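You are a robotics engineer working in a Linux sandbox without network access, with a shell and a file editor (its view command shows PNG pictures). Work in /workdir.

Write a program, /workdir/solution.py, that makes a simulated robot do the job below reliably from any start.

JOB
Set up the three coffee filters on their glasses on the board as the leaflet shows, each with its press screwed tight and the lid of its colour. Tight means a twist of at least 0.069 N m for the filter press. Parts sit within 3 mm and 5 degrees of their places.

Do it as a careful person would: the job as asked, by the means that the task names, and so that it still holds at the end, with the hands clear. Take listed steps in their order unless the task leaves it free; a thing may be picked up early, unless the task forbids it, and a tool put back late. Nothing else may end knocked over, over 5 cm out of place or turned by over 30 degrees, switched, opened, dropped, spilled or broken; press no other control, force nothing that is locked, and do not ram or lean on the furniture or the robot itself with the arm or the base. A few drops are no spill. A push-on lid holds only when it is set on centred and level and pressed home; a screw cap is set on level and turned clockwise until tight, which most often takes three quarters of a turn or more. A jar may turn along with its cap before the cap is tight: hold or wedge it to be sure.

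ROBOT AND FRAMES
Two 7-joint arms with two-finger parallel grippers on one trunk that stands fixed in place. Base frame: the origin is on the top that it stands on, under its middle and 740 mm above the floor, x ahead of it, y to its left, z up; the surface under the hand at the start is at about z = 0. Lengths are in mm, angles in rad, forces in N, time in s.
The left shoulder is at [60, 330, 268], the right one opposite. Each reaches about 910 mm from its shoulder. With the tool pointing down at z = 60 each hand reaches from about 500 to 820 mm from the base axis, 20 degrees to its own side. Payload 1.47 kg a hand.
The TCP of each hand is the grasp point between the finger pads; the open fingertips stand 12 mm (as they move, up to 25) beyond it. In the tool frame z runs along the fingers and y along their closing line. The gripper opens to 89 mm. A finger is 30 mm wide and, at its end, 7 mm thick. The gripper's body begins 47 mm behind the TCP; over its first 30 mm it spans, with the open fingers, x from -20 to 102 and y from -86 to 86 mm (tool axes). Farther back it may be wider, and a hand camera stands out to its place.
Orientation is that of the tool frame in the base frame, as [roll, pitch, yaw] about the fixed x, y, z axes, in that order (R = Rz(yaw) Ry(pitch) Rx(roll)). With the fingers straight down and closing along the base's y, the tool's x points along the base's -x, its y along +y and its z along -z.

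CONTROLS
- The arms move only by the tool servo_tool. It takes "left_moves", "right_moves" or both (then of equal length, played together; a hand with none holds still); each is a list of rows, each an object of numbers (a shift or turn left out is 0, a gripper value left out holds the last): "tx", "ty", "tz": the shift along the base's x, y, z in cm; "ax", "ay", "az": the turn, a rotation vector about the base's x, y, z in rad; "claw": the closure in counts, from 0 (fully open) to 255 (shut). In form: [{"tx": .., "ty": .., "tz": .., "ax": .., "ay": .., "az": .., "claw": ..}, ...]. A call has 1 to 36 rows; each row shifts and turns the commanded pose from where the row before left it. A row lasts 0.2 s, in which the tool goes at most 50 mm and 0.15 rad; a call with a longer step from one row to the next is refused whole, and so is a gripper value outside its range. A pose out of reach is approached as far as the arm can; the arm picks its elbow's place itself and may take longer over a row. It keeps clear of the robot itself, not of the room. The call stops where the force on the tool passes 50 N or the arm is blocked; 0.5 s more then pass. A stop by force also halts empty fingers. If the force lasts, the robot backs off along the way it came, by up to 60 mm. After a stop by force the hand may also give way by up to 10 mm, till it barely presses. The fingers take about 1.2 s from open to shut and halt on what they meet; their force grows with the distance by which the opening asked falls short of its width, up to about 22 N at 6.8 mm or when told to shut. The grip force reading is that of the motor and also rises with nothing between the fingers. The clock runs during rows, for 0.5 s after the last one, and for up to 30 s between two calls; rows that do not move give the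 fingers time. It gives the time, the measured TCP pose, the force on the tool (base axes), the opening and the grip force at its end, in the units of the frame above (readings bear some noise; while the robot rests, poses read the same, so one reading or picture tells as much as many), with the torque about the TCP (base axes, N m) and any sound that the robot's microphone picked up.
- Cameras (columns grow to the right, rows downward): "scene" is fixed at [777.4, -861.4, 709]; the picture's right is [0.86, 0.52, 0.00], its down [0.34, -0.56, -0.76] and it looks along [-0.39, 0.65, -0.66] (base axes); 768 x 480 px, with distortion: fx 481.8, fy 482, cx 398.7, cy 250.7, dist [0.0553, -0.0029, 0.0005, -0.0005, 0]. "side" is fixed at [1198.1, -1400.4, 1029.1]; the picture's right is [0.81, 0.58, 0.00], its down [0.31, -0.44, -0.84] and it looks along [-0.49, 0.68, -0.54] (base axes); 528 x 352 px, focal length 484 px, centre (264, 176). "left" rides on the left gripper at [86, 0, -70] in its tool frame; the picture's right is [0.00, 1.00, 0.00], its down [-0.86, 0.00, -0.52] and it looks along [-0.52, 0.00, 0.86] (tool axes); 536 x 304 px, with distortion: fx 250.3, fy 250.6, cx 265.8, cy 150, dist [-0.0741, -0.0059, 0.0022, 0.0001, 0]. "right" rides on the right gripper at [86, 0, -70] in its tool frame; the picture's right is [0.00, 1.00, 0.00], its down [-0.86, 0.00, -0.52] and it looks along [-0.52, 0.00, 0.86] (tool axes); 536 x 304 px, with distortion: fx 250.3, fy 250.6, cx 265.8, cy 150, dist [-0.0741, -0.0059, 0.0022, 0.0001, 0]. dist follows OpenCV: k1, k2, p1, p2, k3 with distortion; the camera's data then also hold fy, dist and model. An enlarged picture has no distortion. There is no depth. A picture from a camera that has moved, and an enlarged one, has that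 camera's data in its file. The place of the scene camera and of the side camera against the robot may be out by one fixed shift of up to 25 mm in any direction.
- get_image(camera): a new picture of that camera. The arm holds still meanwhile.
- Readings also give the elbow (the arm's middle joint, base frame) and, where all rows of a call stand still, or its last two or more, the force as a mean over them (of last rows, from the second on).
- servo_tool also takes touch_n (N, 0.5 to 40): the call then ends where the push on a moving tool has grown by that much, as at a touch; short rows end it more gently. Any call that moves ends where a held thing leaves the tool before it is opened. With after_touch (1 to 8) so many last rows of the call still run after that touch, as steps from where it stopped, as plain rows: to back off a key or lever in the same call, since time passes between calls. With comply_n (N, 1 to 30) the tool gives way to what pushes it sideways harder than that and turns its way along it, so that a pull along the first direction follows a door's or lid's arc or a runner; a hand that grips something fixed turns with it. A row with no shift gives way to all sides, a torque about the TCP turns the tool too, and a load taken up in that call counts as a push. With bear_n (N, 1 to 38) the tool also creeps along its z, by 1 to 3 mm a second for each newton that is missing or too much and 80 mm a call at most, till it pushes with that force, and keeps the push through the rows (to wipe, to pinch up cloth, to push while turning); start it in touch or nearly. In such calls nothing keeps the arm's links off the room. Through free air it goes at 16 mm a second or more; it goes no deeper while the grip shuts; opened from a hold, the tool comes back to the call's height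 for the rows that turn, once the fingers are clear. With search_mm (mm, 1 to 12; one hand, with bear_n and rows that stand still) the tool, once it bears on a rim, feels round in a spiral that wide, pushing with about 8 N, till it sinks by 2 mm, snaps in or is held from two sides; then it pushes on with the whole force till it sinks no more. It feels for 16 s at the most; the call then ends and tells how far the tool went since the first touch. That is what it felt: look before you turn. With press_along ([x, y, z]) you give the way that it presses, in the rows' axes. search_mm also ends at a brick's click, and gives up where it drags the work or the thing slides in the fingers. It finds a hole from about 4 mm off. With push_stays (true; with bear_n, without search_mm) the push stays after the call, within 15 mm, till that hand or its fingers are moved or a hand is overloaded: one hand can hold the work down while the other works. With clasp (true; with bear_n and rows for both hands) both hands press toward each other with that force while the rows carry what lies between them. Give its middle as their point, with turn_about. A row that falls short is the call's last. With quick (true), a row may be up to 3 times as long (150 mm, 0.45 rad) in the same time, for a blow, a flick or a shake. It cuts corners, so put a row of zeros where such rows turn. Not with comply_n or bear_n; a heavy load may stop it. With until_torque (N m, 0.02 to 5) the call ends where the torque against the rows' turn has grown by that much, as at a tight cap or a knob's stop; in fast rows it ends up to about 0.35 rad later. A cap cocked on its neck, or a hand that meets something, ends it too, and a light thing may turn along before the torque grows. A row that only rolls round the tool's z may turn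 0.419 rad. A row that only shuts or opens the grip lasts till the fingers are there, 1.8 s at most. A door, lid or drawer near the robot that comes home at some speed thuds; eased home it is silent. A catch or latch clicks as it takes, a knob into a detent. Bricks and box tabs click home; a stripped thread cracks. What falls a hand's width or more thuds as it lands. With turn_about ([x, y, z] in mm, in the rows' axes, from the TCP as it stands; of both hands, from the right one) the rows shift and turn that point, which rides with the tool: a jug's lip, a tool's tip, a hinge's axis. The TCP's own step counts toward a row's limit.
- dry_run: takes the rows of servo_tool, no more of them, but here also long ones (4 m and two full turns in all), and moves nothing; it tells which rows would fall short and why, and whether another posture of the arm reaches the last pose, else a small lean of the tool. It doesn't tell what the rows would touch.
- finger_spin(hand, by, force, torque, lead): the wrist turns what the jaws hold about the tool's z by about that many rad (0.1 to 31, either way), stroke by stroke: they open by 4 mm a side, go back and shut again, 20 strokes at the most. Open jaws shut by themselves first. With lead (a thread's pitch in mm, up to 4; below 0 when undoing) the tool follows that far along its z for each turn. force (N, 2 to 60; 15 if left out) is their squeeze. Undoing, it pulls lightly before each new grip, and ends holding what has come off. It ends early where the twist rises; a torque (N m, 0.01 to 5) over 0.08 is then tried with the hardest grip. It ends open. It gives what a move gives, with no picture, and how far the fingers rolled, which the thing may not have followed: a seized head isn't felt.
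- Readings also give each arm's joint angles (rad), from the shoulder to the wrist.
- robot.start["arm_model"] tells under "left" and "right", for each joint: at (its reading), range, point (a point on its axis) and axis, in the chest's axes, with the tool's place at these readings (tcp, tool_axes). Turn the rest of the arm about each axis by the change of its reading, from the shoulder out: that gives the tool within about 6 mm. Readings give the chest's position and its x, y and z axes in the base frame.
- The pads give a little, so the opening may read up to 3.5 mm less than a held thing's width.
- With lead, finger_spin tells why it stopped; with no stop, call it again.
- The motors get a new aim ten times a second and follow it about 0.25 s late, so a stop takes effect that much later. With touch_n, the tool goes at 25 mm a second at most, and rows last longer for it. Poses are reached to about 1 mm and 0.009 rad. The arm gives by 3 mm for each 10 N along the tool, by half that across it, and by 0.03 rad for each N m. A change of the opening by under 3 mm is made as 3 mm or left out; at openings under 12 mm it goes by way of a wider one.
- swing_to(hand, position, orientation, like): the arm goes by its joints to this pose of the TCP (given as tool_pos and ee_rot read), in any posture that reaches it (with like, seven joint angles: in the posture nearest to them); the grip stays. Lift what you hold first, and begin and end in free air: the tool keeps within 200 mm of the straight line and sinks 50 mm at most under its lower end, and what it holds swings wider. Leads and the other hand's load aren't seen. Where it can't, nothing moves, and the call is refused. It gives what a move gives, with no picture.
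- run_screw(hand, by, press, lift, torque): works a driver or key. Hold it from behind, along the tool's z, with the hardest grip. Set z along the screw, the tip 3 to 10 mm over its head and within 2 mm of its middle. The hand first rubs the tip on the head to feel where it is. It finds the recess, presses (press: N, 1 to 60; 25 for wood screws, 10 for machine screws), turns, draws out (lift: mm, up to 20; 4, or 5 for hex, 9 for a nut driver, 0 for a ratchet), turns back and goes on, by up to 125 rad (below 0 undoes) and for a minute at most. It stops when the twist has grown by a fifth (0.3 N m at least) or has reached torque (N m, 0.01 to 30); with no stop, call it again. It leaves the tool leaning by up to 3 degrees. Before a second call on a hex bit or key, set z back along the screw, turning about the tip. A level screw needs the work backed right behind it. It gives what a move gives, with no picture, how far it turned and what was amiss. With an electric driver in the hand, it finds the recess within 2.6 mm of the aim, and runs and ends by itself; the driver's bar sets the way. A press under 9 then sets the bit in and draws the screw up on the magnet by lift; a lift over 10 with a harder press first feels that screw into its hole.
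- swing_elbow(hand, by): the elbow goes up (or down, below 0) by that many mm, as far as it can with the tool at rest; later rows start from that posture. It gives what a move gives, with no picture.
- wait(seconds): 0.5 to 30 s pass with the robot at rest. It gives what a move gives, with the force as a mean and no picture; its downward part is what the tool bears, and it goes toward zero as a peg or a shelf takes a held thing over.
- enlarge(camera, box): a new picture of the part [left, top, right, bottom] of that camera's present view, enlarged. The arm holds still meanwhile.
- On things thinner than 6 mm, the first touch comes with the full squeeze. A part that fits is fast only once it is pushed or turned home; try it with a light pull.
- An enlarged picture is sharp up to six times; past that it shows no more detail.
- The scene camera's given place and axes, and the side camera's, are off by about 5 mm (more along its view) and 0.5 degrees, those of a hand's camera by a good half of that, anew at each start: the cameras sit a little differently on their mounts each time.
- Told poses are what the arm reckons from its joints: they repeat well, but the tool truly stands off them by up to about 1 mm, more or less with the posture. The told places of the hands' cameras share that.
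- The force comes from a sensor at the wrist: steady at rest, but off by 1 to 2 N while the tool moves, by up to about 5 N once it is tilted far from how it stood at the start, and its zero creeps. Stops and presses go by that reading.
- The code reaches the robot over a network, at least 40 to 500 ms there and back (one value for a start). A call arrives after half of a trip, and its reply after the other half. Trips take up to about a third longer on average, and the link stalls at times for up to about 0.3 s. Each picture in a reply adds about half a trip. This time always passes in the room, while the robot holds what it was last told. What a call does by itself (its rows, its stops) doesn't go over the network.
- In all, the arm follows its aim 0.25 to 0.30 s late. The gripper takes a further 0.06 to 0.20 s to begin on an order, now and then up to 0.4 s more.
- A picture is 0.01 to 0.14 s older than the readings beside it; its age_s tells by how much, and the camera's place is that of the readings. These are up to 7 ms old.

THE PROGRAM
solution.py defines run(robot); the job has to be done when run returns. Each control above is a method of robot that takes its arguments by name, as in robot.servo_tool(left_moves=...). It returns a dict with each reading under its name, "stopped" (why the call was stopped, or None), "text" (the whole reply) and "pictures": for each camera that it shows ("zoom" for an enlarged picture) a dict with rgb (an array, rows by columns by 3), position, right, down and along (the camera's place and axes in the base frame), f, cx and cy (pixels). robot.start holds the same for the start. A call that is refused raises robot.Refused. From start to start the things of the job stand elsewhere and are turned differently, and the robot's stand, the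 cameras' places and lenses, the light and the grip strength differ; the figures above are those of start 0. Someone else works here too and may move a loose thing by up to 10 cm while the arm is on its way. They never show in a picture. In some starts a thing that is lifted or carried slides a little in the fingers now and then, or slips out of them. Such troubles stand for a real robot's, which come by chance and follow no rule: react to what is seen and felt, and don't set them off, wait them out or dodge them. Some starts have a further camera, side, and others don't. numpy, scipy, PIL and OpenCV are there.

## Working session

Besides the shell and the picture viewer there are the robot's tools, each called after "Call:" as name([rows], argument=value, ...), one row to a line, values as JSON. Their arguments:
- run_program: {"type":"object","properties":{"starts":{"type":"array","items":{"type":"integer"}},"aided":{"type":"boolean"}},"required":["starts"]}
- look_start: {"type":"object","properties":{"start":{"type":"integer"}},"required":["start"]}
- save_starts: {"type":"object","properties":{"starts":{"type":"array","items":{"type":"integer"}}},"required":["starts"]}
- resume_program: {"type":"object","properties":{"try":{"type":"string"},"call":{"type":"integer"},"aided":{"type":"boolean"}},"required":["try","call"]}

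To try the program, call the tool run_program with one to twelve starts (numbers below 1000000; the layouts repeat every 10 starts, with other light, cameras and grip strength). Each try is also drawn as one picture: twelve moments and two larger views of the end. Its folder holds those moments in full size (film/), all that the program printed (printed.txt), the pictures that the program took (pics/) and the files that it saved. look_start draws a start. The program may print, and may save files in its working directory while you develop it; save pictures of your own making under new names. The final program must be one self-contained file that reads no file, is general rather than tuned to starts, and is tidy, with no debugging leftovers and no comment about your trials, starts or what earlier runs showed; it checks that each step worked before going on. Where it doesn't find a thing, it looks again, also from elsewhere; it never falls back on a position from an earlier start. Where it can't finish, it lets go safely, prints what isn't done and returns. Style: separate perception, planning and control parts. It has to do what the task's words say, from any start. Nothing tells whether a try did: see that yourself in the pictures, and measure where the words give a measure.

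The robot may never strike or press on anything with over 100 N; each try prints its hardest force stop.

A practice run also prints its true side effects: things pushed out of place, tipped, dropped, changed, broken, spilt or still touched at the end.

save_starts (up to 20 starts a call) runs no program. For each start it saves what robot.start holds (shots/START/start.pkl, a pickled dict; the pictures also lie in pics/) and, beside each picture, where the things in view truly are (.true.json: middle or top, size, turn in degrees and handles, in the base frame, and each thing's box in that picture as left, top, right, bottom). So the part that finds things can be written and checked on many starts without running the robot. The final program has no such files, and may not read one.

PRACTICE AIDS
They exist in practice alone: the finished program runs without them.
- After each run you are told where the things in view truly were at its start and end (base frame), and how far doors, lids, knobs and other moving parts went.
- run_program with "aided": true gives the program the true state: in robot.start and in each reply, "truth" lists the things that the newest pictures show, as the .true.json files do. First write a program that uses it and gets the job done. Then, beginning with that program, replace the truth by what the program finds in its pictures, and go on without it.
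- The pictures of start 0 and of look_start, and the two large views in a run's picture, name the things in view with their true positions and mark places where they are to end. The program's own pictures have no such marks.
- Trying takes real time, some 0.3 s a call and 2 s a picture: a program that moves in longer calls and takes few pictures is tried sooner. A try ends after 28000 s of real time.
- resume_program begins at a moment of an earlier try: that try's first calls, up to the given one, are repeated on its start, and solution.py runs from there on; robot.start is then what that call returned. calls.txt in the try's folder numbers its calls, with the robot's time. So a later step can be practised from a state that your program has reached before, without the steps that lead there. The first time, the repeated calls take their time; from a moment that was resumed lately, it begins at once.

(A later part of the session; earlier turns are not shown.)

```bash
cd /workdir && wc -l src/* && cat src/10_head.py src/20_shapes.py src/50_plan.py
```

```text
    63 src/10_head.py
   136 src/20_shapes.py
   142 src/30_view.py
   208 src/34_find.py
   211 src/37_fit.py
   329 src/40_kin.py
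   519 src/50_plan.py
   175 src/60_hand.py
   322 src/70_cell.py
   330 src/80_job.py
  2435 total
"""Sets up three coffee filters on their glasses on the serving board.

The file has four parts: the shapes of the things, perception (pictures to places),
planning (places to postures and routes) and control (postures to robot calls).
The job at the end ties them together. Lengths are in mm, angles in rad.
"""
import heapq
from collections import Counter
from contextlib import suppress
from dataclasses import dataclass, field, replace
from functools import cached_property, lru_cache, partial

import cv2
import numpy as np
from scipy import ndimage
from scipy.optimize import least_squares, linear_sum_assignment
from scipy.spatial.distance import cdist
from scipy.spatial.transform import Rotation

HANDS = ("left", "right")
UP = np.array([0.0, 0.0, 1.0])
FLAT = np.array([1.0, 1.0, 0.0])


def turn(rotvec):
    return Rotation.from_rotvec(rotvec).as_matrix()


def turn_between(start, end):
    """The rotation vector, in base axes, that takes one orientation to another."""
    return Rotation.from_matrix(end @ np.swapaxes(start, -1, -2)).as_rotvec()


def unit(v):
    v = np.asarray(v, float)
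    return v / np.linalg.norm(v, axis=-1, keepdims=True)


def heading(yaw):
    return np.stack([np.cos(yaw), np.sin(yaw), np.zeros_like(yaw, dtype=float)], -1)


def wrap(angle):
    return (angle + np.pi) % (2 * np.pi) - np.pi


def frame_along(axis):
    """Axes, as columns, whose third one is this one: the least turn that tips the vertical there."""
    return turn(np.arccos(np.clip(axis[2], -1, 1)) * heading(np.arctan2(axis[1], axis[0]) + np.pi / 2))


def leaning(lean, yaw):
    """The direction that leans so far from the vertical, toward yaw."""
    return np.sin(lean) * heading(yaw) + np.cos(lean) * UP


def tool_axes(yaw, tilt):
    """Fingers down, camera toward yaw; tilt leans the fingertips toward the camera's side."""
    yaw, tilt = np.broadcast_arrays(np.asarray(yaw, float), np.asarray(tilt, float))
    ahead, c, s = heading(yaw), np.cos(tilt)[..., None], np.sin(tilt)[..., None]
    return np.stack([c * ahead + s * UP, np.cross(ahead, UP), s * ahead - c * UP], -1)


# ======================================================================================
# The things of the job
# ======================================================================================

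@dataclass(frozen=True)
class Shape:
    """A round thing. Pairs are (radius, height over its foot)."""
    name: str
    outline: tuple              # its outer side, from the foot up
    rims: tuple                 # the circles that show as edges
    hull: tuple                 # upright cylinders that cover it
    seat: float = 0.0           # the height of its foot once it is in place
    width: float = 0.0          # between the pads
    lowest_grip: float = 0.0    # how far down the pads may reach
    grip_depth: float = 0.0     # from the fingertips back to where its axis crosses the pads
    waists: tuple = ()          # heights at which the pads can take it when it has fallen
    leans: tuple = ()           # the leans of its axis at which it comes to rest after a fall
    safe_lean: float = 0.0      # let go at this lean, it still rocks back onto its foot
    bore: tuple = (0, 0)        # the hollow that is open at its top

    @property
    def height(self):
        return self.outline[-1][1]

    @property
    def radius(self):
        return max(r for r, _ in self.outline)

    def radius_at(self, z):
        radii, heights = np.array(self.outline, float).T
        return np.interp(z, heights + 1e-3 * np.arange(len(radii)), radii, 0, 0)

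    def middle_height(self, axis):
        """How far its middle is above its lowest point."""
        return max(r * np.hypot(*axis[:2]) + (self.height / 2 - z) * axis[2] for r, z in self.outline)

    def resting_axes(self, count):
        """The ways it can rest on a level top, with so many headings for lying."""
        yaws = np.arange(count) * 2 * np.pi / count
        return [UP] + [leaning(lean, yaw) for lean in self.leans for yaw in (yaws if lean < np.pi else [0.0])]


RING = Shape("ring", ((29, 0), (29, 8)), ((29, 0), (29, 8), (25, 8)), ((29, 8),), 20)
GLASS = Shape("glass", ((22, 0), (27, 75)), ((22, 0), (19.5, 10), (27, 75), (24.5, 75)), ((27, 75),),
              20, 53, 43, 14, (45,), (1.5, np.pi), 0.25)
CUP = Shape("cup", ((20.5, 0), (22, 1.5), (22, 6), (30, 6), (30, 9), (24.2, 9), (24.2, 54)),
            ((30, 6), (30, 9), (24.2, 9), (24.2, 54), (21.5, 54)), ((30, 9), (24.5, 54)),
            89, 48, 24, 14, (35, 7.5), (1.69, np.pi), 0.42, (21.5, 8))
PRESS = Shape("press", ((20, 0), (20, 3), (5.2, 3), (5.2, 17), (4, 17), (4, 35), (9.5, 35), (9.5, 46)),
              ((20, 0), (20, 3), (9.5, 35), (9.5, 46)), ((20, 3), (9.5, 46)),
              114, 19, 35, 5, (40, 1.5), (1.8, np.pi), 0.45)
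LID = Shape("lid", ((18, 0), (20.2, 2), (20.2, 6), (26, 6), (26, 8), (23.3, 9), (22.9, 15), (21.2, 20),
                    (17.3, 25), (8, 28.5), (8, 41)),
            ((26, 6), (26, 8), (23.3, 9), (8, 28.5), (8, 40)), ((26, 28), (8, 41)),
            137, 16, 31, 5, (7, 35), (2.14,), 0.55)
STEPS = (GLASS, CUP, PRESS, LID)
COLOURS = ("red", "gold", "blue")

BOARD_HALF = np.array([150.0, 50.0])
RING_SPACING = 95.0
THREAD_TURN, THREAD_TRAVEL = 2.98 * 2 * np.pi, 3.0
PLAY = 1.2      # a cup in its glass and a lid in its cup have at least so much
LEAFLET_WIDTH, LEAFLET_SLANT, LEAFLET_LEAN, LEAFLET_DEPTH = 420.0, 297.0, 0.483, 193.0


@dataclass(eq=False)
class Thing:
    shape: Shape
    colour: str
    foot: np.ndarray
    axis: np.ndarray = field(default_factory=lambda: UP)

    @classmethod
    def about(cls, shape, colour, middle, axis):
        return cls(shape, colour, middle - shape.height / 2 * axis, axis)

    def at(self, height):
        return self.foot + np.multiply.outer(height, self.axis)

    def seen_at(self, foot):
        """Averages a new sighting with what was known, unless the thing has clearly moved."""
        self.foot = foot if np.linalg.norm(foot - self.foot) > 2.5 else (self.foot + foot) / 2

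    @property
    def lean(self):
        return np.arccos(np.clip(self.axis[2], -1, 1))

    @property
    def bearing(self):
        """The way it leans."""
        return np.arctan2(self.axis[1], self.axis[0])

    @property
    def standing(self):
        return self.lean < 0.1

    @property
    def level(self):
        """The height of its lowest point."""
        return self.middle[2] - self.shape.middle_height(self.axis)

    @property
    def kind(self):
        return self.shape, self.colour

    @property
    def middle(self):
        return self.at(self.shape.height / 2)

    @property
    def top(self):
        return self.at(self.shape.height)

    def __str__(self):
        return f"{self.colour} {self.shape.name}" if self.colour in COLOURS else self.shape.name


@dataclass
class Leaflet:
    """foot is the middle of its lower edge, yaw the way that its lines run."""
    foot: np.ndarray
    yaw: float

    @property
    def back(self):
        return heading(self.yaw + np.pi / 2)

    @property
    def normal(self):
        return np.sin(LEAFLET_LEAN) * UP - np.cos(LEAFLET_LEAN) * self.back

    def at(self, right, up):
        slant = np.sin(LEAFLET_LEAN) * self.back + np.cos(LEAFLET_LEAN) * UP
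        return self.foot + np.multiply.outer(right, heading(self.yaw)) + np.multiply.outer(up, slant)


# ======================================================================================
# Planning: what is known, and the postures for looking, moving parts and turning
# ======================================================================================

@dataclass(eq=False)
class Station:
    """One ring of the board, followed in stack by the parts that stand in it."""
    stack: list
    colour: str = ""
    tight: bool = False
    turned: float = 0.0         # how far the press has been turned
    sunk: float = 0.0           # and how far it has gone down

    @property
    def ring(self):
        return self.stack[0]

    @property
    def socket(self):
        """The thing whose rim the next part goes into."""
        return [thing for thing in self.stack if thing.shape is not PRESS][-1]

    def holds(self, shape):
        """A tight press always counts, as it goes wherever its cup goes."""
        return any(thing.shape is shape for thing in self.stack) or (shape is PRESS and self.tight)

    def wanted(self):
        """The kinds of the parts that it still lacks, the next one first."""
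        return [(shape, self.colour if (shape, self.colour) in KINDS else "pale")
                for shape in STEPS if not self.holds(shape)]

    @property
    def top(self):
        """The part set on last. A tight press counts as one with its cup."""
        return self.socket if self.tight else self.stack[-1]

    def seat(self, shape):
        """Where the foot of the next part belongs."""
        return np.append(self.socket.foot[:2], shape.seat) + (shape is not PRESS) * self.homeward()

    def homeward(self):
        """The shift from the socket's axis toward the ring's that keeps small errors from adding up in the stack."""
        offset = (self.ring.foot - self.socket.foot) * FLAT
        return offset * PLAY / max(np.linalg.norm(offset), PLAY)

    def set_on(self, kind):
        """Notes that a part of this kind now sits here."""
        self.stack.append(Thing(*kind, self.seat(kind[0])))
        if kind[0] is CUP and self.tight:
            self.stack.append(Thing(PRESS, "pale", self.seat(PRESS) - THREAD_TRAVEL * UP))

    def take_off(self, thing):
        """Notes that this part, with all that was on it, no longer sits here."""
        del self.stack[self.stack.index(thing):]
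        if not self.holds(PRESS):
            self.turned, self.sunk = 0.0, 0.0

    def shift(self, by):
        self.stack = [replace(thing, foot=thing.foot + by) for thing in self.stack]


@dataclass
class World:
    table: np.ndarray           # corners of the table as far as it has been seen
    open_air: np.ndarray        # points that the robot filled at the start
    leaflet: Leaflet = None
    stations: list = field(default_factory=list)
    loose: list = field(default_factory=list)
    unknown_below: float = 280  # up to this height there may be things that have not been found yet

    def wall(self):
        """A wall may stand along any edge of the table, till the leaflet shows which is the far one."""
        yaws = np.arange(72) * np.pi / 36
        if self.leaflet:
            yaws = self.leaflet.yaw + np.pi / 2 + np.linspace(-0.5, 0.5, 21)
        outward = heading(yaws)
        limits = (np.vstack([self.table, self.open_air]) @ outward.T).max(0) + 15
        return lambda p: (limits - p @ outward.T).min(-1)

    def tall_bodies(self):
        return MAST + self.leaflet_stand()

    def leaflet_stand(self):
        if not self.leaflet:
            return []
        leaflet, height = self.leaflet, LEAFLET_SLANT * np.cos(LEAFLET_LEAN)
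        stand = box(leaflet.foot + leaflet.back * LEAFLET_DEPTH / 2, leaflet.yaw,
                    np.array([LEAFLET_WIDTH / 2 + 4, LEAFLET_DEPTH / 2 + 8, height + 6]))
        return [intersection(stand, half_space(leaflet.foot + 6 * leaflet.normal, leaflet.normal))]

    def rings(self):
        return [station.ring for station in self.stations]

    def board(self):
        if not self.stations:
            return []
        first, last = self.stations[0].ring.foot, self.stations[-1].ring.foot
        return [box((first + last) / 2 * FLAT, np.arctan2(*(last - first)[1::-1]), np.append(BOARD_HALF, RING.seat))]

    def level(self, points):
        """The height of the top, table or board, under these points."""
        return RING.seat * (distance_to(self.board(), points * FLAT) < 0)

    def bodies(self, without=(), floor=True):
        things = [body for thing in self.things() if thing not in without for body in solid(thing)]
        fixed = MAST + [self.wall()] + [half_space(UP * self.unknown_below, UP)] * floor
        return self.leaflet_stand() + self.board() + things + [widened(body, 6) for body in fixed]

    def things(self):
        return self.loose + [thing for station in self.stations for thing in station.stack]

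    def perched(self):
        """The loose parts that have landed on a station."""
        return [part for part in self.loose if part.level > RING.seat + 12]

    def missing(self):
        """How many parts of each kind are neither in place nor known to be anywhere else."""
        wanted = Counter(kind for station in self.stations for kind in station.wanted())
        return wanted - Counter(part.kind for part in self.loose)

    def table_points(self, margin):
        ground = ground_grid(30).reshape(-1, 3)
        return ground[within(self.table, ground, margin)]


@dataclass
class Hold:
    """How a part sits between the pads: the hand's tilt when the part is upright, and its foot (tool frame)."""
    shape: Shape
    width: float
    tilt: float
    foot: np.ndarray

    @classmethod
    def from_above(cls, shape, tilt):
        """The part's axis crosses the pads near their lowest corner, which stays at its lowest grip."""
        up = np.array([np.sin(tilt), 0, -np.cos(tilt)])
        tip = fingertip_reach(shape.width)
        aside = -np.tanh(tilt / 0.3) * (7 if shape.grip_depth < 10 else 0)
        crossing = np.array([aside, 0, tip - shape.grip_depth])
        corner = np.array([-15 * np.sign(tilt), 0, tip])
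        return cls(shape, shape.width, tilt, crossing - up * ((crossing - corner) @ up + shape.lowest_grip))

    @classmethod
    def at_waist(cls, shape, tilt, waist, aside):
        """The part's axis crosses the pads at a waist; None if they would meet a wider place first."""
        up, across = np.array([[np.sin(tilt), 0, -np.cos(tilt)], [np.cos(tilt), 0, np.sin(tilt)]])
        width = 2 * shape.radius_at(waist)
        tip = fingertip_reach(width)
        foot = np.array([aside, 0, tip - min(shape.grip_depth + 1, 9)]) - waist * up
        pads = lattice(np.arange(-17, 18), (0,), tip + 2 - np.arange(60)) - foot
        widest = 2 * np.sqrt(np.max(shape.radius_at(pads @ up) ** 2 - (pads @ across) ** 2))
        return cls(shape, widest, tilt, foot) if widest < width + 4.5 else None

    @classmethod
    def at_corner(cls, shape, tilt, short):
        """For a wide part at the end of the arm's reach: the pads' far corner stops short of its axis, in radii."""
        up, across = np.array([[np.sin(tilt), 0, -np.cos(tilt)], [np.cos(tilt), 0, np.sin(tilt)]])
        corner = np.array([15, 0, fingertip_reach(shape.width)])
        foot = corner + short * shape.width / 2 * across - (shape.height - 10) * up
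        return cls(shape, shape.width * np.sqrt(1 - max(short, 0) ** 2), tilt, foot)
< truncated lines 372-474 >
...e robot refuses to bring its arms closer

    def __init__(self, world, arms):
        self.world, self.arms = world, arms
        self.failures = Counter()       # by hand and tilt, since the job last got further
        self.setbacks = 0               # of any kind, since then

    def other_arm(self, side, posture, margin=0.0):
        arm = self.arms[other(side)]
        centres, radii = arm.bulk(posture[None])
        links = [balls(centres[0], radii), capsule(arm.shoulder - 20 * UP, arm.shoulder, BASE_RADIUS)]
        base = upright_cylinder(arm.shoulder, BASE_RADIUS + margin / 4, BASE_TOP)
        return [widened(body, margin) for body in links] + [base]

    def space(self, side, other_posture, gap=FULL_GAP, hold=None, without=(), floor=True):
        bodies = self.world.bodies(without, floor) + self.other_arm(side, other_posture, self.BETWEEN_ARMS)
        return Space(self.arms[side], bodies, gap, hold.spheres() if hold else None)

    def postures(self, side, position, axes, swivels=SWIVELS):
        """Postures for some of these poses, and the index of the pose for each."""
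        arm = self.arms[side]
        index = np.repeat(np.arange(len(axes)), len(swivels))
        if not len(index):
            return np.zeros((0, 7)), index
        position = np.broadcast_to(position, (len(axes), 3))
        q, found = arm.solve(position[index], axes[index], np.tile(swivels, len(axes)))
        q, index = q[found], index[found]
        agile = arm.agility(q) > 0.035 if len(q) else []
        return q[agile], index[agile]

    def merit(self, clearance, q, start):
        """Room counts most; then a short way, a plain elbow and a wrist far from its stops."""
        merit = (np.minimum(clearance, self.AMPLE) - 0.7 * travel(start, q) - 1.5 * np.abs(q[:, 2])
                 - 6 * np.maximum(np.abs(q[:, 6]) - 2.4, 0) - 2 * np.maximum(np.abs(q[:, 4]) - 1.2, 0))
        return np.where(clearance >= self.LEAST, merit, -np.inf)

    def rest(self, side, posture):
        """A posture that leaves the table to the other arm. After repeated setbacks the choice is varied."""
        arm, partner = self.arms[side], self.arms[other(side)]
        q = arm.raised(np.radians(np.arange(-132, 133, 12)), np.clip(posture[6], -2, 2))
        centres, radii = arm.bulk(q)
        crowding = 0
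        for thing in self.world.things():
            above = thing.foot * FLAT + 480 * UP
            work = [capsule(partner.shoulder + 280 * UP, above, 0), capsule(above, thing.foot, 0)]
            leeway = (distance_to(work, centres) - radii).min(1)
            crowding += np.maximum(260 - leeway, 0) ** 2 / 1000 + 0.5 * np.maximum(160 - leeway, 0)
        room = Space(arm, self.world.bodies()).clearance(q)
        merit = 100 * np.minimum(room, 14) + 6 * np.minimum(room, 35) - crowding - 3 * travel(posture, q)
        chance = 80 * max(self.setbacks - 1, 0) * np.random.default_rng(self.setbacks).random(len(q))
        return q[np.argmax(merit + chance)]

    def viewpoints(self, side, other_posture, targets, distance, tilts):
        """Free postures that aim the camera at one of the targets, with the camera's places and axes."""
        index, yaw, tilt = lattice(np.arange(len(targets)), np.arange(12) * np.pi / 6, tilts).T
        axes, targets = tool_axes(yaw, tilt), targets[index.astype(int)]
        cameras = targets - distance * axes @ CAMERA_AXES[2]
        q, which = self.postures(side, cameras - axes @ CAMERA_IN_TOOL, axes, (0.0, 0.7, -0.7))
        if len(q):
            good = self.space(side, other_posture).clearance(q) > 25
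            good &= self.in_sight(side, other_posture, cameras[which], targets[which])
            q, which = q[good], which[good]
        return q, cameras[which], CAMERA_AXES @ axes[which].transpose(0, 2, 1)

    def in_sight(self, side, other_posture, cameras, points):
        blocks = (self.world.tall_bodies() + self.other_arm(side, other_posture)
                  + [upright_cylinder(self.arms[side].shoulder, BASE_RADIUS, BASE_TOP)])
        shares = np.linspace(0.1, 0.92, 11)[:, None]
        rays = cameras[..., None, :] + shares * (points - cameras)[..., None, :]
        return distance_to(blocks, rays).min(-1) > 8

    def pick(self, side, start, other_posture, part, hold):
        """The best way for this hand to take a part in this hold, or None."""
        yaws = np.radians(np.arange(0, 360, 12))
        position, axes = hold.tool_pose(part.foot, yaws, part.axis)
        space = self.space(side, other_posture, hold.open_gap, without=[part], floor=False)
        height = np.minimum(*(hand_height(gap, position, axes) for gap in (hold.width, hold.open_gap)))
        slant = np.arccos(np.clip(-axes[:, 2, 2], -1, 1))
        free = np.nonzero((height > 3) & (slant < 1.15) & (space.hand_clearance(position, axes) >= self.LEAST))[0]
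        q, which = self.postures(side, position[free], axes[free])
        if not len(q):
            return None
        which = free[which]
        fingers = axes[which, :, 2]
        backed, room = space.slide(q, -(hold.standoff + 35) * fingers)
        lifts = np.stack([np.broadcast_to(LIFT * UP, fingers.shape), -LIFT * fingers])
        path = skin(part) + UNSEAT * UP + np.linspace(0, 1, 7)[:, None, None, None, None] * lifts[:, :, None]
        loaded = distance_to(space.bodies, path).min((0, 3))
        lifted, lift_room = map(np.stack, zip(*(space.slide(q, UNSEAT * UP + lift, 25) for lift in lifts)))
        lift_room = np.where(loaded >= min(loaded[:, 0].max() - 1, 5), lift_room, -99) + [[0.5], [0]]
        room = np.minimum.reduce([room, lift_room.max(0), 3 * (height[which] - 2)])
        merit = self.merit(room, backed, start) - 6 * slant[which] - 12 * np.abs(axes[which, 2, 1])
        best = np.argmax(merit)
        if merit[best] == -np.inf:
            return None
        way = lift_room[:, best].argmax(), best
        return Pick(side, part, hold, yaws[which[best]], backed[best], lifts[way], lifted[way], merit[best])

    def place(self, side, start, other_posture, hold, station, without=()):
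        """The best way to set the held part on this station, or None."""
        yaws, seat = np.radians(np.arange(0, 360, 12)), station.seat(hold.shape)
        q, which = self.postures(side, *hold.tool_pose(seat, yaws))
        space = self.space(side, other_posture, hold.release_gap, without=[*station.stack, *without])
        if len(q):
            free = space.clearance(q) >= self.LEAST
            q, which = q[free], which[free]
        if not len(q):
            return None
        hover = max(max(thing.top[2] for thing in self.world.things() if thing not in without) + 28, seat[2] + 60)
        q, room = space.slide(q, (hover - seat[2]) * UP, 20)
        camera = (CAMERA_IN_TOOL - hold.foot) @ tool_axes(0, hold.tilt).T + hover * UP
        sight = tool_axes(0, hold.tilt) @ [-np.sin(0.25), 0, np.cos(0.25)]
        aside = np.clip(camera[0] + sight[0] / sight[2] * (station.stack[-1].top[2] - camera[2]), 0, 110)
        q, more_room = space.slide(q, -aside * heading(yaws[which]), 25)
        loaded = self.space(side, other_posture, hold.width, hold, without).clearance(q)
        merit = self.merit(np.minimum.reduce([room, more_room, loaded]), q, start) - 6 * abs(hold.tilt)
        best = np.argmax(merit)
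        return Place(yaws[which[best]], q[best], hover, merit[best]) if merit[best] > -np.inf else None

    def free_spots(self, side, without):
        """A few roomy spots of the table, not far from the board and handy for both arms."""
        ground = self.world.table_points(80)
        room = distance_to(self.world.bodies(without, floor=False), ground + 15 * UP)
        away = np.linalg.norm(ground - self.world.stations[1].ring.foot, axis=1)
        merit = np.minimum(room, 130) - 0.05 * away - 0.3 * np.maximum(200 - ground[:, 0], 0)
        for arm, weight in ((self.arms[side], 0.5), (self.arms[other(side)], 0.15)):
            merit -= weight * np.maximum(np.abs(np.linalg.norm((ground - arm.shoulder) * FLAT, axis=1) - 500) - 80, 0)
        spots = []
        for i in np.argsort(-merit):
            if room[i] > 55 and len(spots) < 3 and all(np.linalg.norm(ground[i] - spot) > 110 for spot in spots):
                spots.append(ground[i])
        return np.reshape(spots, (-1, 3))

    def lay(self, side, start, other_posture, hold, without=()):
        """The best way to set the held part down on a free spot, or None.

        If it has to lie, it is left with its top toward the shoulder, as it can then be stood up.
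        """
        spots, best = self.free_spots(side, without), None
        index, yaws = lattice(np.arange(len(spots)), np.arange(18) * np.pi / 9).T
        spots = spots[index.astype(int)]
        space = self.space(side, other_posture, hold.release_gap, without=without, floor=False)
        loaded = self.space(side, other_posture, hold.width, hold, without, floor=False)
        for cost, stands, tilt, height in hold.ways_down():
            if best and best.merit > self.AMPLE - cost - 5:
                break
            axes = tool_axes(yaws, tilt)
            position = spots + height * UP - axes @ hold.thing().middle
            q, which = self.postures(side, position, axes, (0.0, 0.7, -0.7))
            if not len(q):
                continue
            above, room = loaded.slide(q, LAY_HOVER * UP, 30)
            _, room_back = space.slide(q, -hold.standoff * axes[which, :, 2] + 10 * UP, 20)
            inward = np.sum(axes @ hold.axis * unit((self.arms[side].shoulder - spots) * FLAT), 1)[which]
            merit = self.merit(np.minimum(room, room_back), above, start) - cost - (not stands) * 10 * (1 - inward)
            i = np.argmax(merit)
            if merit[i] > (best.merit if best else -np.inf):
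                best = Lay(spots[which[i]], position[which[i]], axes[which[i]], above[i], merit[i])
        return best

    def transfer(self, moves, starts, rests, busy):
        """Of these (part, station) pairs, the one to do next and its pick; or None.

        starts and rests give each arm's present and resting posture; busy is the arm that worked last.
        """
        best, best_merit = None, -np.inf
        for part, station in moves:
            for tilt in self.TILTS:
                for side in (busy, other(busy)):
                    penalty = 2 * (side != busy) + 15 * self.failures[side, tilt]
                    if self.AMPLE - 6 * abs(tilt) - penalty - 3 <= best_merit:
                        continue
                    pick = self.pick(side, starts[side], rests[other(side)], part, Hold.from_above(part.shape, tilt))
                    place = pick and self.place(side, pick.lifted, rests[other(side)], pick.hold, station, [part])
                    merit = min(pick.merit, place.merit) - penalty if place else -np.inf
                    if merit > best_merit:
                        merit -= 0.5 * self.detours(starts[side], rests[other(side)], pick, place.posture)
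                    if merit > best_merit:
                        best, best_merit = (pick, station), merit
            if best_merit > 8:
                break
        return best

    def holds_for(self, part):
        """The holds in which a part may be taken and set down again, with their risk and the cost of setting down."""
        shape = part.shape
        holds = [Hold.from_above(shape, tilt) for tilt in self.TILTS if part.lean < 0.8]
        if not part.standing:
            tilts = [tilt for tilt in np.radians(np.arange(-175, 180, 10)) if abs(abs(tilt) - part.lean) < 1.15]
            holds += [Hold.at_waist(shape, *choice) for choice in lattice(tilts, shape.waists, (-8, 0, 8))]
        risks = [(0, hold) for hold in holds if hold]
        if part.standing and shape in (GLASS, CUP):
            risks += [(40 + 60 * short, Hold.at_corner(shape, tilt, short))
                      for tilt, short in lattice((0.9, 1.0, 1.1), (-0.3, 0, 0.15))]
        costed = [(risk, ways[0][0], hold) for risk, hold in risks if (ways := hold.ways_down())]
        return sorted(costed, key=lambda entry: entry[0] + entry[1])

    def relocation(self, part, starts, rests):
        """The best pick after which a part can be set down on a free spot, or None."""
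        best, best_merit = None, -np.inf
        for risk, cost, hold in self.holds_for(part):
            for side in HANDS:
                penalty, hope = risk + 15 * self.failures[side, hold.tilt], self.AMPLE - cost - 5
                if self.AMPLE - 5 - penalty + hope <= best_merit:
                    continue
                pick = self.pick(side, starts[side], rests[other(side)], part, hold)
                if not pick or pick.merit - penalty + hope <= best_merit:
                    continue
                lay = self.lay(side, pick.lifted, rests[other(side)], hold, [part])
                merit = pick.merit + lay.merit - penalty if lay else -np.inf
                if merit > best_merit:
                    merit -= 0.5 * self.detours(starts[side], rests[other(side)], pick, lay.posture)
                if merit > best_merit:
                    best, best_merit = pick, merit
        return best

    def detours(self, start, other_posture, pick, goal):
        """How many corners the ways to the part and on to a goal have."""
        empty = self.space(pick.side, other_posture, pick.hold.open_gap)
        loaded = self.space(pick.side, other_posture, pick.hold.width, pick.hold, [pick.part])
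        there = empty.route(start, pick.posture)
        on = there and loaded.route(pick.lifted, goal)
        return len(there + on) - 2 if on else np.inf

    def turning(self, side, start, other_posture, station):
        """A posture over the press's knob, the tool's yaw there, and how far it can turn clockwise."""
        step = 0.2
        yaws = np.arange(-np.pi, np.pi, step)
        working = station.stack[-1].top + fingertip_reach(0) * UP
        q, which = self.postures(side, working, tool_axes(yaws, 0))
        if not len(q):
            return None
        arm, space = self.arms[side], self.space(side, other_posture, 0, without=station.stack)
        above, room = space.slide(q, TURNING_HOVER * UP, 20)
        margin = np.clip(room.max() - 10, self.LEAST, 12)
        able, stroke = room > margin, np.zeros(len(q))
        for i in range(1, 24):
            q, there = arm.follow(q, working, tool_axes(yaws[which] - i * step, 0), 2)
            able &= there & (np.abs(q[:, 6]) < 2.75) & arm.within_limits(q) & (space.clearance(q) > margin)
            stroke += step * able
        merit = self.merit(room, above, start) + 8 * stroke
        best = np.argmax(np.where(stroke > 0.7, merit, -np.inf))
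        return (above[best], yaws[which[best]], stroke[best]) if stroke[best] > 0.7 else None


UNSEAT, LIFT, LAY_HOVER, TURNING_HOVER, CLEAR_HEIGHT = 12.0, 70.0, 90.0, 40.0, 140.0


def other(side):
    return HANDS[side == HANDS[0]]


def travel(start, q):
    return np.abs((q - start) * JOINT_WEIGHTS).max(-1)
```

```bash
cd /workdir && sed -n 150,285p src/50_plan.py
```

```text
        foot = np.array([aside, 0, tip - min(shape.grip_depth + 1, 9)]) - waist * up
        pads = lattice(np.arange(-17, 18), (0,), tip + 2 - np.arange(60)) - foot
        widest = 2 * np.sqrt(np.max(shape.radius_at(pads @ up) ** 2 - (pads @ across) ** 2))
        return cls(shape, widest, tilt, foot) if widest < width + 4.5 else None

    @classmethod
    def at_corner(cls, shape, tilt, short):
        """For a wide part at the end of the arm's reach: the pads' far corner stops short of its axis, in radii."""
        up, across = np.array([[np.sin(tilt), 0, -np.cos(tilt)], [np.cos(tilt), 0, np.sin(tilt)]])
        corner = np.array([15, 0, fingertip_reach(shape.width)])
        foot = corner + short * shape.width / 2 * across - (shape.height - 10) * up
        return cls(shape, shape.width * np.sqrt(1 - max(short, 0) ** 2), tilt, foot)

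    def seen_as(self, thing, position, axes):
        x, _, z = thing.axis @ axes
        return replace(self, tilt=np.arctan2(x, -z), foot=(thing.foot - position) @ axes)

    @property
    def axis(self):
        return np.array([np.sin(self.tilt), 0, -np.cos(self.tilt)])

    @property
    def open_gap(self):
        return self.width + 17

    @property
    def release_gap(self):
        return self.width + 14

    @property
    def standoff(self):
        """How far back along its fingers the hand must be for the fingertips to be clear of the part."""
        points = skin(self.thing())
        return fingertip_reach(self.open_gap) - points[np.abs(points[:, 0]) < 20, 2].min() + 8

    def tool_pose(self, foot, yaw, axis=UP):
        """Where the tool is when the part has this foot and axis; yaw goes round that axis."""
        axes = frame_along(axis) @ tool_axes(yaw + np.arctan2(axis[1], axis[0]), self.tilt)
        return foot - axes @ self.foot, axes

    def thing(self, position=np.zeros(3), axes=np.eye(3)):
        return Thing(self.shape, "", position + axes @ self.foot, axes @ self.axis)

    def spheres(self):
        points = skin(self.thing())
        return np.column_stack([points, np.full(len(points), 3.0)])

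    def ways_down(self):
        """How the part can be let go over a bare table, to stand or else to lie; the cheapest way first.

        Each way is its cost, whether the part will stand, the hand's tilt and the height of the part's middle.
        """
        shape, ways = self.shape, []
        for rest, slack in ((0, shape.safe_lean), (shape.leans[0], 0.35), (-shape.leans[0], 0.35)):
            for share in (0, -0.5, 0.5, -1, 1):
                tilt = self.tilt + rest + share * slack
                axes = tool_axes(0, tilt)
                resting = shape.middle_height(axes @ self.axis)
                drop = max(5 - hand_height(self.width, resting * UP - axes @ self.thing().middle, axes), 0)
                if abs(tilt) < 1.1 and drop < 10:
                    cost = 30 * (rest != 0) + 8 * abs(share) + 0.7 * drop + 6 * abs(tilt)
                    ways.append((cost, rest == 0, tilt, resting + drop))
        return sorted(ways)


def solid(thing):
    """Bodies that cover a thing."""
    if thing.axis[2] > 0.98:
        return [upright_cylinder(thing.foot, radius, thing.foot[2] + top) for radius, top in thing.shape.hull]
    return [capsule(thing.at(12), thing.at(thing.shape.height - 12), thing.shape.radius + 3)]


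def skin(thing):
    """Points all over a thing's outer side."""
    heights = np.linspace(1, thing.shape.height - 1, 4)
    radii = np.array([max(r for r, top in thing.shape.hull if top >= z) for z in heights])
    around = heading(np.arange(10) * np.pi / 5) @ frame_along(thing.axis).T
    return (thing.at(heights)[:, None] + radii[:, None, None] * around).reshape(-1, 3)


@dataclass
class Pick:
    side: str
    part: Thing
    hold: Hold
    yaw: float
    posture: np.ndarray     # from where the hand looks, and then goes in along its fingers
    lift: np.ndarray
    lifted: np.ndarray      # the posture after that lift
    merit: float


@dataclass
class Place:
    yaw: float
    posture: np.ndarray     # from where the hand sees both the part and its seat
    hover: float            # the height of the part's foot over the other stacks
    merit: float


@dataclass
class Lay:
    spot: np.ndarray
    position: np.ndarray    # the tool's pose when it lets go
    axes: np.ndarray
    posture: np.ndarray     # from where the hand goes straight down to that pose
    merit: float


class Planner:
    SWIVELS = (0.0, 0.6, -0.6, 1.2, -1.2)
    TILTS = np.radians([0, 15, 30, -15, 42, 52, -30, 62])
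    AMPLE = 22.0            # clearance beyond which more is no gain
    LEAST = -3.0            # the covering spheres stand off the real hand by more than this
    BETWEEN_ARMS = 55.0     # the robot refuses to bring its arms closer

    def __init__(self, world, arms):
        self.world, self.arms = world, arms
        self.failures = Counter()       # by hand and tilt, since the job last got further
        self.setbacks = 0               # of any kind, since then

    def other_arm(self, side, posture, margin=0.0):
        arm = self.arms[other(side)]
        centres, radii = arm.bulk(posture[None])
        links = [balls(centres[0], radii), capsule(arm.shoulder - 20 * UP, arm.shoulder, BASE_RADIUS)]
        base = upright_cylinder(arm.shoulder, BASE_RADIUS + margin / 4, BASE_TOP)
        return [widened(body, margin) for body in links] + [base]

    def space(self, side, other_posture, gap=FULL_GAP, hold=None, without=(), floor=True):
        bodies = self.world.bodies(without, floor) + self.other_arm(side, other_posture, self.BETWEEN_ARMS)
        return Space(self.arms[side], bodies, gap, hold.spheres() if hold else None)

    def postures(self, side, position, axes, swivels=SWIVELS):
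        """Postures for some of these poses, and the index of the pose for each."""
        arm = self.arms[side]
        index = np.repeat(np.arange(len(axes)), len(swivels))
```

```bash
cd /workdir && cat src/80_job.py
```

```text
# ======================================================================================
# The job
# ======================================================================================

@dataclass
class Load:
    """A part in a hand. looks is the hold as the hand's picture suggests it, which is a little biased."""
    hand: Hand
    part: Thing
    hold: Hold
    looks: Hold


def see_hold(view, hold, doubt):
    """The hold that a hand's picture of its own load suggests, or None.

    One picture tells depth and tilt poorly, so each wider search must raise the match by doubt to be believed.
    """
    position, axes = tool_pose_of(view)
    x, y, z = axes.T
    pads = position + (fingertip_reach(hold.width) - hold.shape.grip_depth) * z
    held, best = fit([view], hold.thing(position, axes), [(y, 1)])
    for shifts, tilts, margin in (([(x, 2), (z, 2)], [(y, 0.05)], doubt), ([(UP, 24)], [], 0.1),
                                  ([(x, 10), (z, 10)], [(y, 0.25)], 0.1)):
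        moved, match = fit([view], held, shifts + [(y, 1)], tilts, pads)
        if match > best + margin:
            held = moved
        best = max(best, match)
    return hold.seen_as(held, position, axes) if best > GOOD_MATCH else None


class Job:
    PATIENCE = 14           # steps in a row that may bring the job no further
    RUN_FORCE, TIGHT_FORCES, TIGHT_TORQUE = 9, (27, 32, 36), 0.12

    def __init__(self, robot):
        self.team = Team(robot)
        self.world, self.planner, self.survey = self.team.world, self.team.planner, Survey(self.team)
        self.load = None
        self.charted = False        # whether the loose parts are known
        self.upset = False          # whether anything has gone wrong so far
        self.inspected = False      # whether the stations have been looked over since the last part was set

    def run(self):
        furthest, idle = 0, 0
        while idle < self.PATIENCE and (step := self.next_step()):
            try:
                step()
            except (Trouble, ValueError, IndexError) as trouble:      # the latter: a search that came up empty
                print(f"Setback: {trouble}")
                self.charted, self.upset = False, bool(self.world.things()[3:]) or self.upset
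                self.let_go()
                self.planner.setbacks += 1
                if self.planner.setbacks > 1:
                    self.clear_away()
            progress = sum(len(station.stack) + station.tight for station in self.world.stations)
            idle = 0 if progress > furthest else idle + (step != self.take_stock or not self.charted)
            if progress > furthest:
                self.planner.failures, self.planner.setbacks = Counter(), 0
            furthest = max(furthest, progress)

    def next_step(self):
        """The leaflet's order: all glasses, all cups, all presses, each screwed tight, then all lids."""
        world = self.world
        if not world.stations:
            return self.find_bearings
        for side in HANDS:
            if side not in self.survey.calibrated:
                return partial(self.survey.calibrate, side)
        if not self.charted:
            return self.take_stock
        if strays := [part for part in world.loose if part.level > 10]:
            return partial(self.relocate, strays)
        for shape in STEPS:
            for station in world.stations:
                if shape is PRESS and station.holds(PRESS) and not station.tight:
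                    return partial(self.screw, station)
            if waiting := [station for station in world.stations if not station.holds(shape)]:
                return partial(self.transfer, shape, waiting)
        return None if self.inspected else self.inspect

    def find_bearings(self):
        for hand in self.team.hands.values():
            hand.rise(380)
        self.survey.find_board()

    def take_stock(self):
        if self.upset:
            self.world.unknown_below = GLASS.height + 10
            self.survey.review_stations()
        self.survey.find_parts(self.upset)
        self.charted = True

    def inspect(self):
        self.survey.review_stations()
        self.inspected, self.charted = True, not self.world.missing()
        self.upset |= not self.charted

    def transfer(self, shape, stations):
        """Sets one part of this shape in its place; far parts and far stations come first."""
        def remoteness(thing):
            return -min(np.linalg.norm(thing.foot - hand.arm.shoulder) for hand in self.team.hands.values())

        parts = sorted((part for part in self.world.loose if part.shape is shape), key=remoteness)
        moves = [(part, station) for station in sorted(stations, key=lambda station: remoteness(station.ring))
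                 for part in parts if part.kind in station.wanted() and part.standing]
        if not parts:
            raise Trouble(f"a {shape.name} is missing")
        rests = self.team.rests()
        plan = self.planner.transfer(moves, self.team.postures(), rests, self.team.busy)
        if not plan:
            return self.relocate(parts)
        pick, station = plan
        self.take(pick, rests)
        self.put(station)

    def relocate(self, parts):
        """Sets one of these parts, or else what hems it in, on a free spot of the table."""
        def nearness(thing):
            return min(np.linalg.norm(thing.middle - part.middle) for part in parts)

        rests = self.team.rests()
        neighbours = sorted((part for part in self.world.loose if 0 < nearness(part) < 110), key=nearness)
        for part in parts + neighbours:
            if pick := self.planner.relocation(part, self.team.postures(), rests):
                self.take(pick, rests)
                near = self.set_down() + part.shape.height / 2 * UP
                self.world.unknown_below = GLASS.height + 10
                found = self.survey.examine(near, [part.kind])
                if not found:
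                    raise Trouble(f"the {part} is not where it was set down")
                self.world.loose.append(found)
                self.world.unknown_below = 0
                return
        raise Trouble(f"the {parts[0]} cannot be reached")

    def take(self, pick, rests):
        part, hold = pick.part, pick.hold

        def aim(reach):
            found = measure(self.team.close_up(hand, part), part, reach)
            if not found:
                raise Trouble(f"the {part} is not where it was")
            part.foot, part.axis = found.foot, found.axis
            return hold.tool_pose(part.foot, pick.yaw, part.axis)

        self.planner.failures[pick.side, hold.tilt] += 1
        hand = self.team.engage(pick.side, rests)
        hand.set_gap(hold.open_gap)
        self.team.go(hand, pick.posture)
        if not self.survey.unchanged(hand):
            raise Trouble("things on the table have moved")
        try:
            position, axes = hold.tool_pose(part.foot, pick.yaw, part.axis)
            hand.glide(position - hold.standoff * axes[:, 2], axes)
            position, axes = aim(12)
            hand.glide(position - hold.standoff * axes[:, 2], axes)
            if hand.feel(position, 5, 25):
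                if np.linalg.norm(position - hand.position) > 4:
                    raise Trouble(f"the fingers met something on the way to the {part}")
                hand.glide(hand.position + 2 * UP)
            elif part.standing and np.linalg.norm((position := aim(6)[0]) - hand.position) > 1.2:
                hand.glide(position)
            hand.set_gap(0)
            if abs(hand.gap - hold.width) > 3.5:
                raise Trouble(f"the {part} is not between the fingers as it should be")
            view = self.team.close_up(hand, part)
        finally:
            self.world.loose.remove(part)
        if part.standing:
            hold = hold.seen_as(measure(view, part, 3) or part, *tool_pose_of(view))
        self.load = Load(hand, part, hold, see_hold(view, hold, 0) or hold)
        hand.glide(hand.aim + UNSEAT * UP, speed=40)
        hand.glide(hand.aim + pick.lift)

    def present_hold(self, doubt):
        """How the part sits in the fingers now; it may have slid since the grasp."""
        load = self.load
        hand, hold = load.hand, load.hold
        if abs(hand.gap - hold.width) > 4:
            raise Trouble(f"the {load.part} has slipped out")
        looks = see_hold(self.team.close_up(hand, hold.thing(hand.position, hand.axes)), load.looks, doubt)
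        if not looks:
            raise Trouble(f"the {load.part} cannot be made out in the fingers")
        load.hold = replace(hold, tilt=hold.tilt + looks.tilt - load.looks.tilt,
                            foot=hold.foot + (looks.foot - load.looks.foot) * [1, 0, 1])
        load.looks = looks
        return load.hold

    def put(self, station):
        hand, part, hold = self.load.hand, self.load.part, self.load.hold
        shape = part.shape
        depth = station.socket.top[2] - shape.seat
        place = self.planner.place(hand.side, hand.posture, self.team.partner(hand).posture, hold, station)
        if not place:
            raise Trouble(f"the {part} cannot be brought to its place")
        self.team.go(hand, place.posture, hold)
        lookout = hand.position
        for doubt in (0.12, 0.05, 0.0):
            hold = self.present_hold(doubt)
            self.find_socket(hand, station, hold.thing(hand.position, hand.axes))
            position, axes = hold.tool_pose(station.seat(shape), place.yaw)
            above = position + (place.hover - shape.seat) * UP
            hand.glide(above, axes)
            hand.glide(position + (depth + 6) * UP, axes, 70)
            if hand.feel(position - 12 * UP, 3, 10) and hand.position[2] - position[2] < depth / 2:
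                break
            hand.glide(above)
            hand.glide(lookout)
        else:
            raise Trouble(f"the {part} does not go into its place")
        hand.set_gap(hold.release_gap)
        self.load, self.inspected = None, False
        station.set_on(part.kind)
        hand.glide(above)
        if shape is not PRESS:      # a press is checked by touch, as it is screwed
            self.check_top(hand, station)

    def find_socket(self, hand, station, held=None):
        socket = station.socket
        found = measure(self.team.close_up(hand, socket, station.stack, held), socket, 7)
        if not found:
            raise Trouble(f"the {socket} is not where it was")
        socket.seen_at(found.foot)

    def check_top(self, hand, station):
        top = station.top
        found = measure(self.team.close_up(hand, top, station.stack), top, 6)
        if not found or np.linalg.norm(found.foot - top.foot) > 3:
            raise Trouble(f"the {top} does not sit in its place")
        top.seen_at(found.foot)

    def screw(self, station):
        """Runs the press down its thread and tightens it, with the shut fingertips on its knob.

        The push that drives the knob also keeps the cup from turning along on its glass.
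        """
        rests, press = self.team.rests(), station.stack[-1]
        plans = [(side, self.planner.turning(side, self.team.hands[side].posture, rests[other(side)], station))
                 for side in (self.team.busy, other(self.team.busy))]
        side, plan = max(plans, key=lambda entry: min(entry[1][2], 3) if entry[1] else 0)
        if not plan:
            raise Trouble("no hand can turn this press")
        hand, (posture, yaw, stroke) = self.team.engage(side, rests), plan
        hand.set_gap(0)
        self.team.go(hand, posture)
        self.find_socket(hand, station)
        knob = station.seat(PRESS) + station.homeward() + (PRESS.height + fingertip_reach(0)) * UP
        poised, heights = knob + 4 * UP, []
        hand.glide(knob + 20 * UP, tool_axes(yaw, 0))
        if hand.feel(poised, 3, 15):
            raise Trouble("the press stands too high")

        def work(force, angle, step):
            """One stroke; whether the twist ended it."""
            if np.linalg.norm((hand.position - knob) * FLAT) > 1.2:
                hand.glide(poised, tool_axes(yaw, 0))
            if not hand.feel(knob - 8 * UP, 3, 10):
                raise Trouble("the press's knob was not felt")
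            heights.append(hand.position[2])
            turned, firm = hand.press_and_turn(knob, force, min(angle, stroke), step, self.TIGHT_TORQUE)
            station.turned += max(turned, 0.3)
            station.sunk += heights[-2:][0] - heights[-1]
            press.foot = station.seat(PRESS) - np.clip(station.sunk, 0, THREAD_TRAVEL) * UP
            hand.roll_back(poised, turned)
            return firm

        for force in self.TIGHT_FORCES:
            goal = max(THREAD_TURN, station.turned + np.pi)
            while station.turned < goal - 0.1:
                work(self.RUN_FORCE, goal - station.turned, 0.35)
            if work(force, 1.5, 0.14) and station.sunk > 1.2:
                station.tight = True
                break
        hand.glide(knob + TURNING_HOVER * UP)
        if not station.tight:
            raise Trouble("the press does not come tight")
        self.find_socket(hand, station)

    def set_down(self):
        """Sets the held part on a free spot of the table, and returns that spot."""
        hand, part, hold = self.load.hand, self.load.part, self.load.hold
        lay = self.planner.lay(hand.side, hand.posture, self.team.partner(hand).posture, hold)
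        if not lay:
            raise Trouble(f"the {part} cannot be set down")
        self.team.go(hand, lay.posture, hold)
        hand.glide(lay.position + 35 * UP, lay.axes)
        hand.feel(lay.position + 8 * UP, 3, 25) or hand.feel(lay.position - 12 * UP, 3, 10)
        hand.set_gap(hold.release_gap)
        self.load = None
        hand.glide(hand.aim - hold.standoff * lay.axes[:, 2] + 10 * UP, speed=50)
        hand.rise(CLEAR_HEIGHT)
        return lay.spot

    def let_go(self):
        """Sets down what is still held and gets the hand clear, as far as that can be done."""
        hand = self.team.hands[self.team.busy]
        with suppress(Trouble):
            if self.load and hand.gap > self.load.hold.width - 4:
                hand.back_off()
                self.set_down()
        with suppress(Trouble):
            if self.load and hand.gap > self.load.hold.width - 4:
                hand.feel(hand.position * FLAT, 3, 25)
        self.load = None
        with suppress(Trouble):
            if hand.position[2] < CLEAR_HEIGHT + 40:
                hand.set_gap(max(hand.gap + 12, 30))
                hand.back_off()
                hand.rise(CLEAR_HEIGHT)

    def clear_away(self):
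        with suppress(Trouble):
            self.team.engage(other(self.team.busy), self.team.rests())

    def undone(self):
        """What is still to do, in words."""
        if not self.world.stations:
            return ["everything, as the board was not found"]
        lacking = [f"the {shape.name} of the {station.colour} filter" for station in self.world.stations
                   for shape, _ in station.wanted()]
        return lacking + [f"tightening the press of the {station.colour} filter" for station in self.world.stations
                          if not station.tight]


def run(robot):
    job = Job(robot)
    job.run()
    job.clear_away()
    print("Not done: " + "; ".join(job.undone()) if job.undone() else "The three filters are set up.")
```

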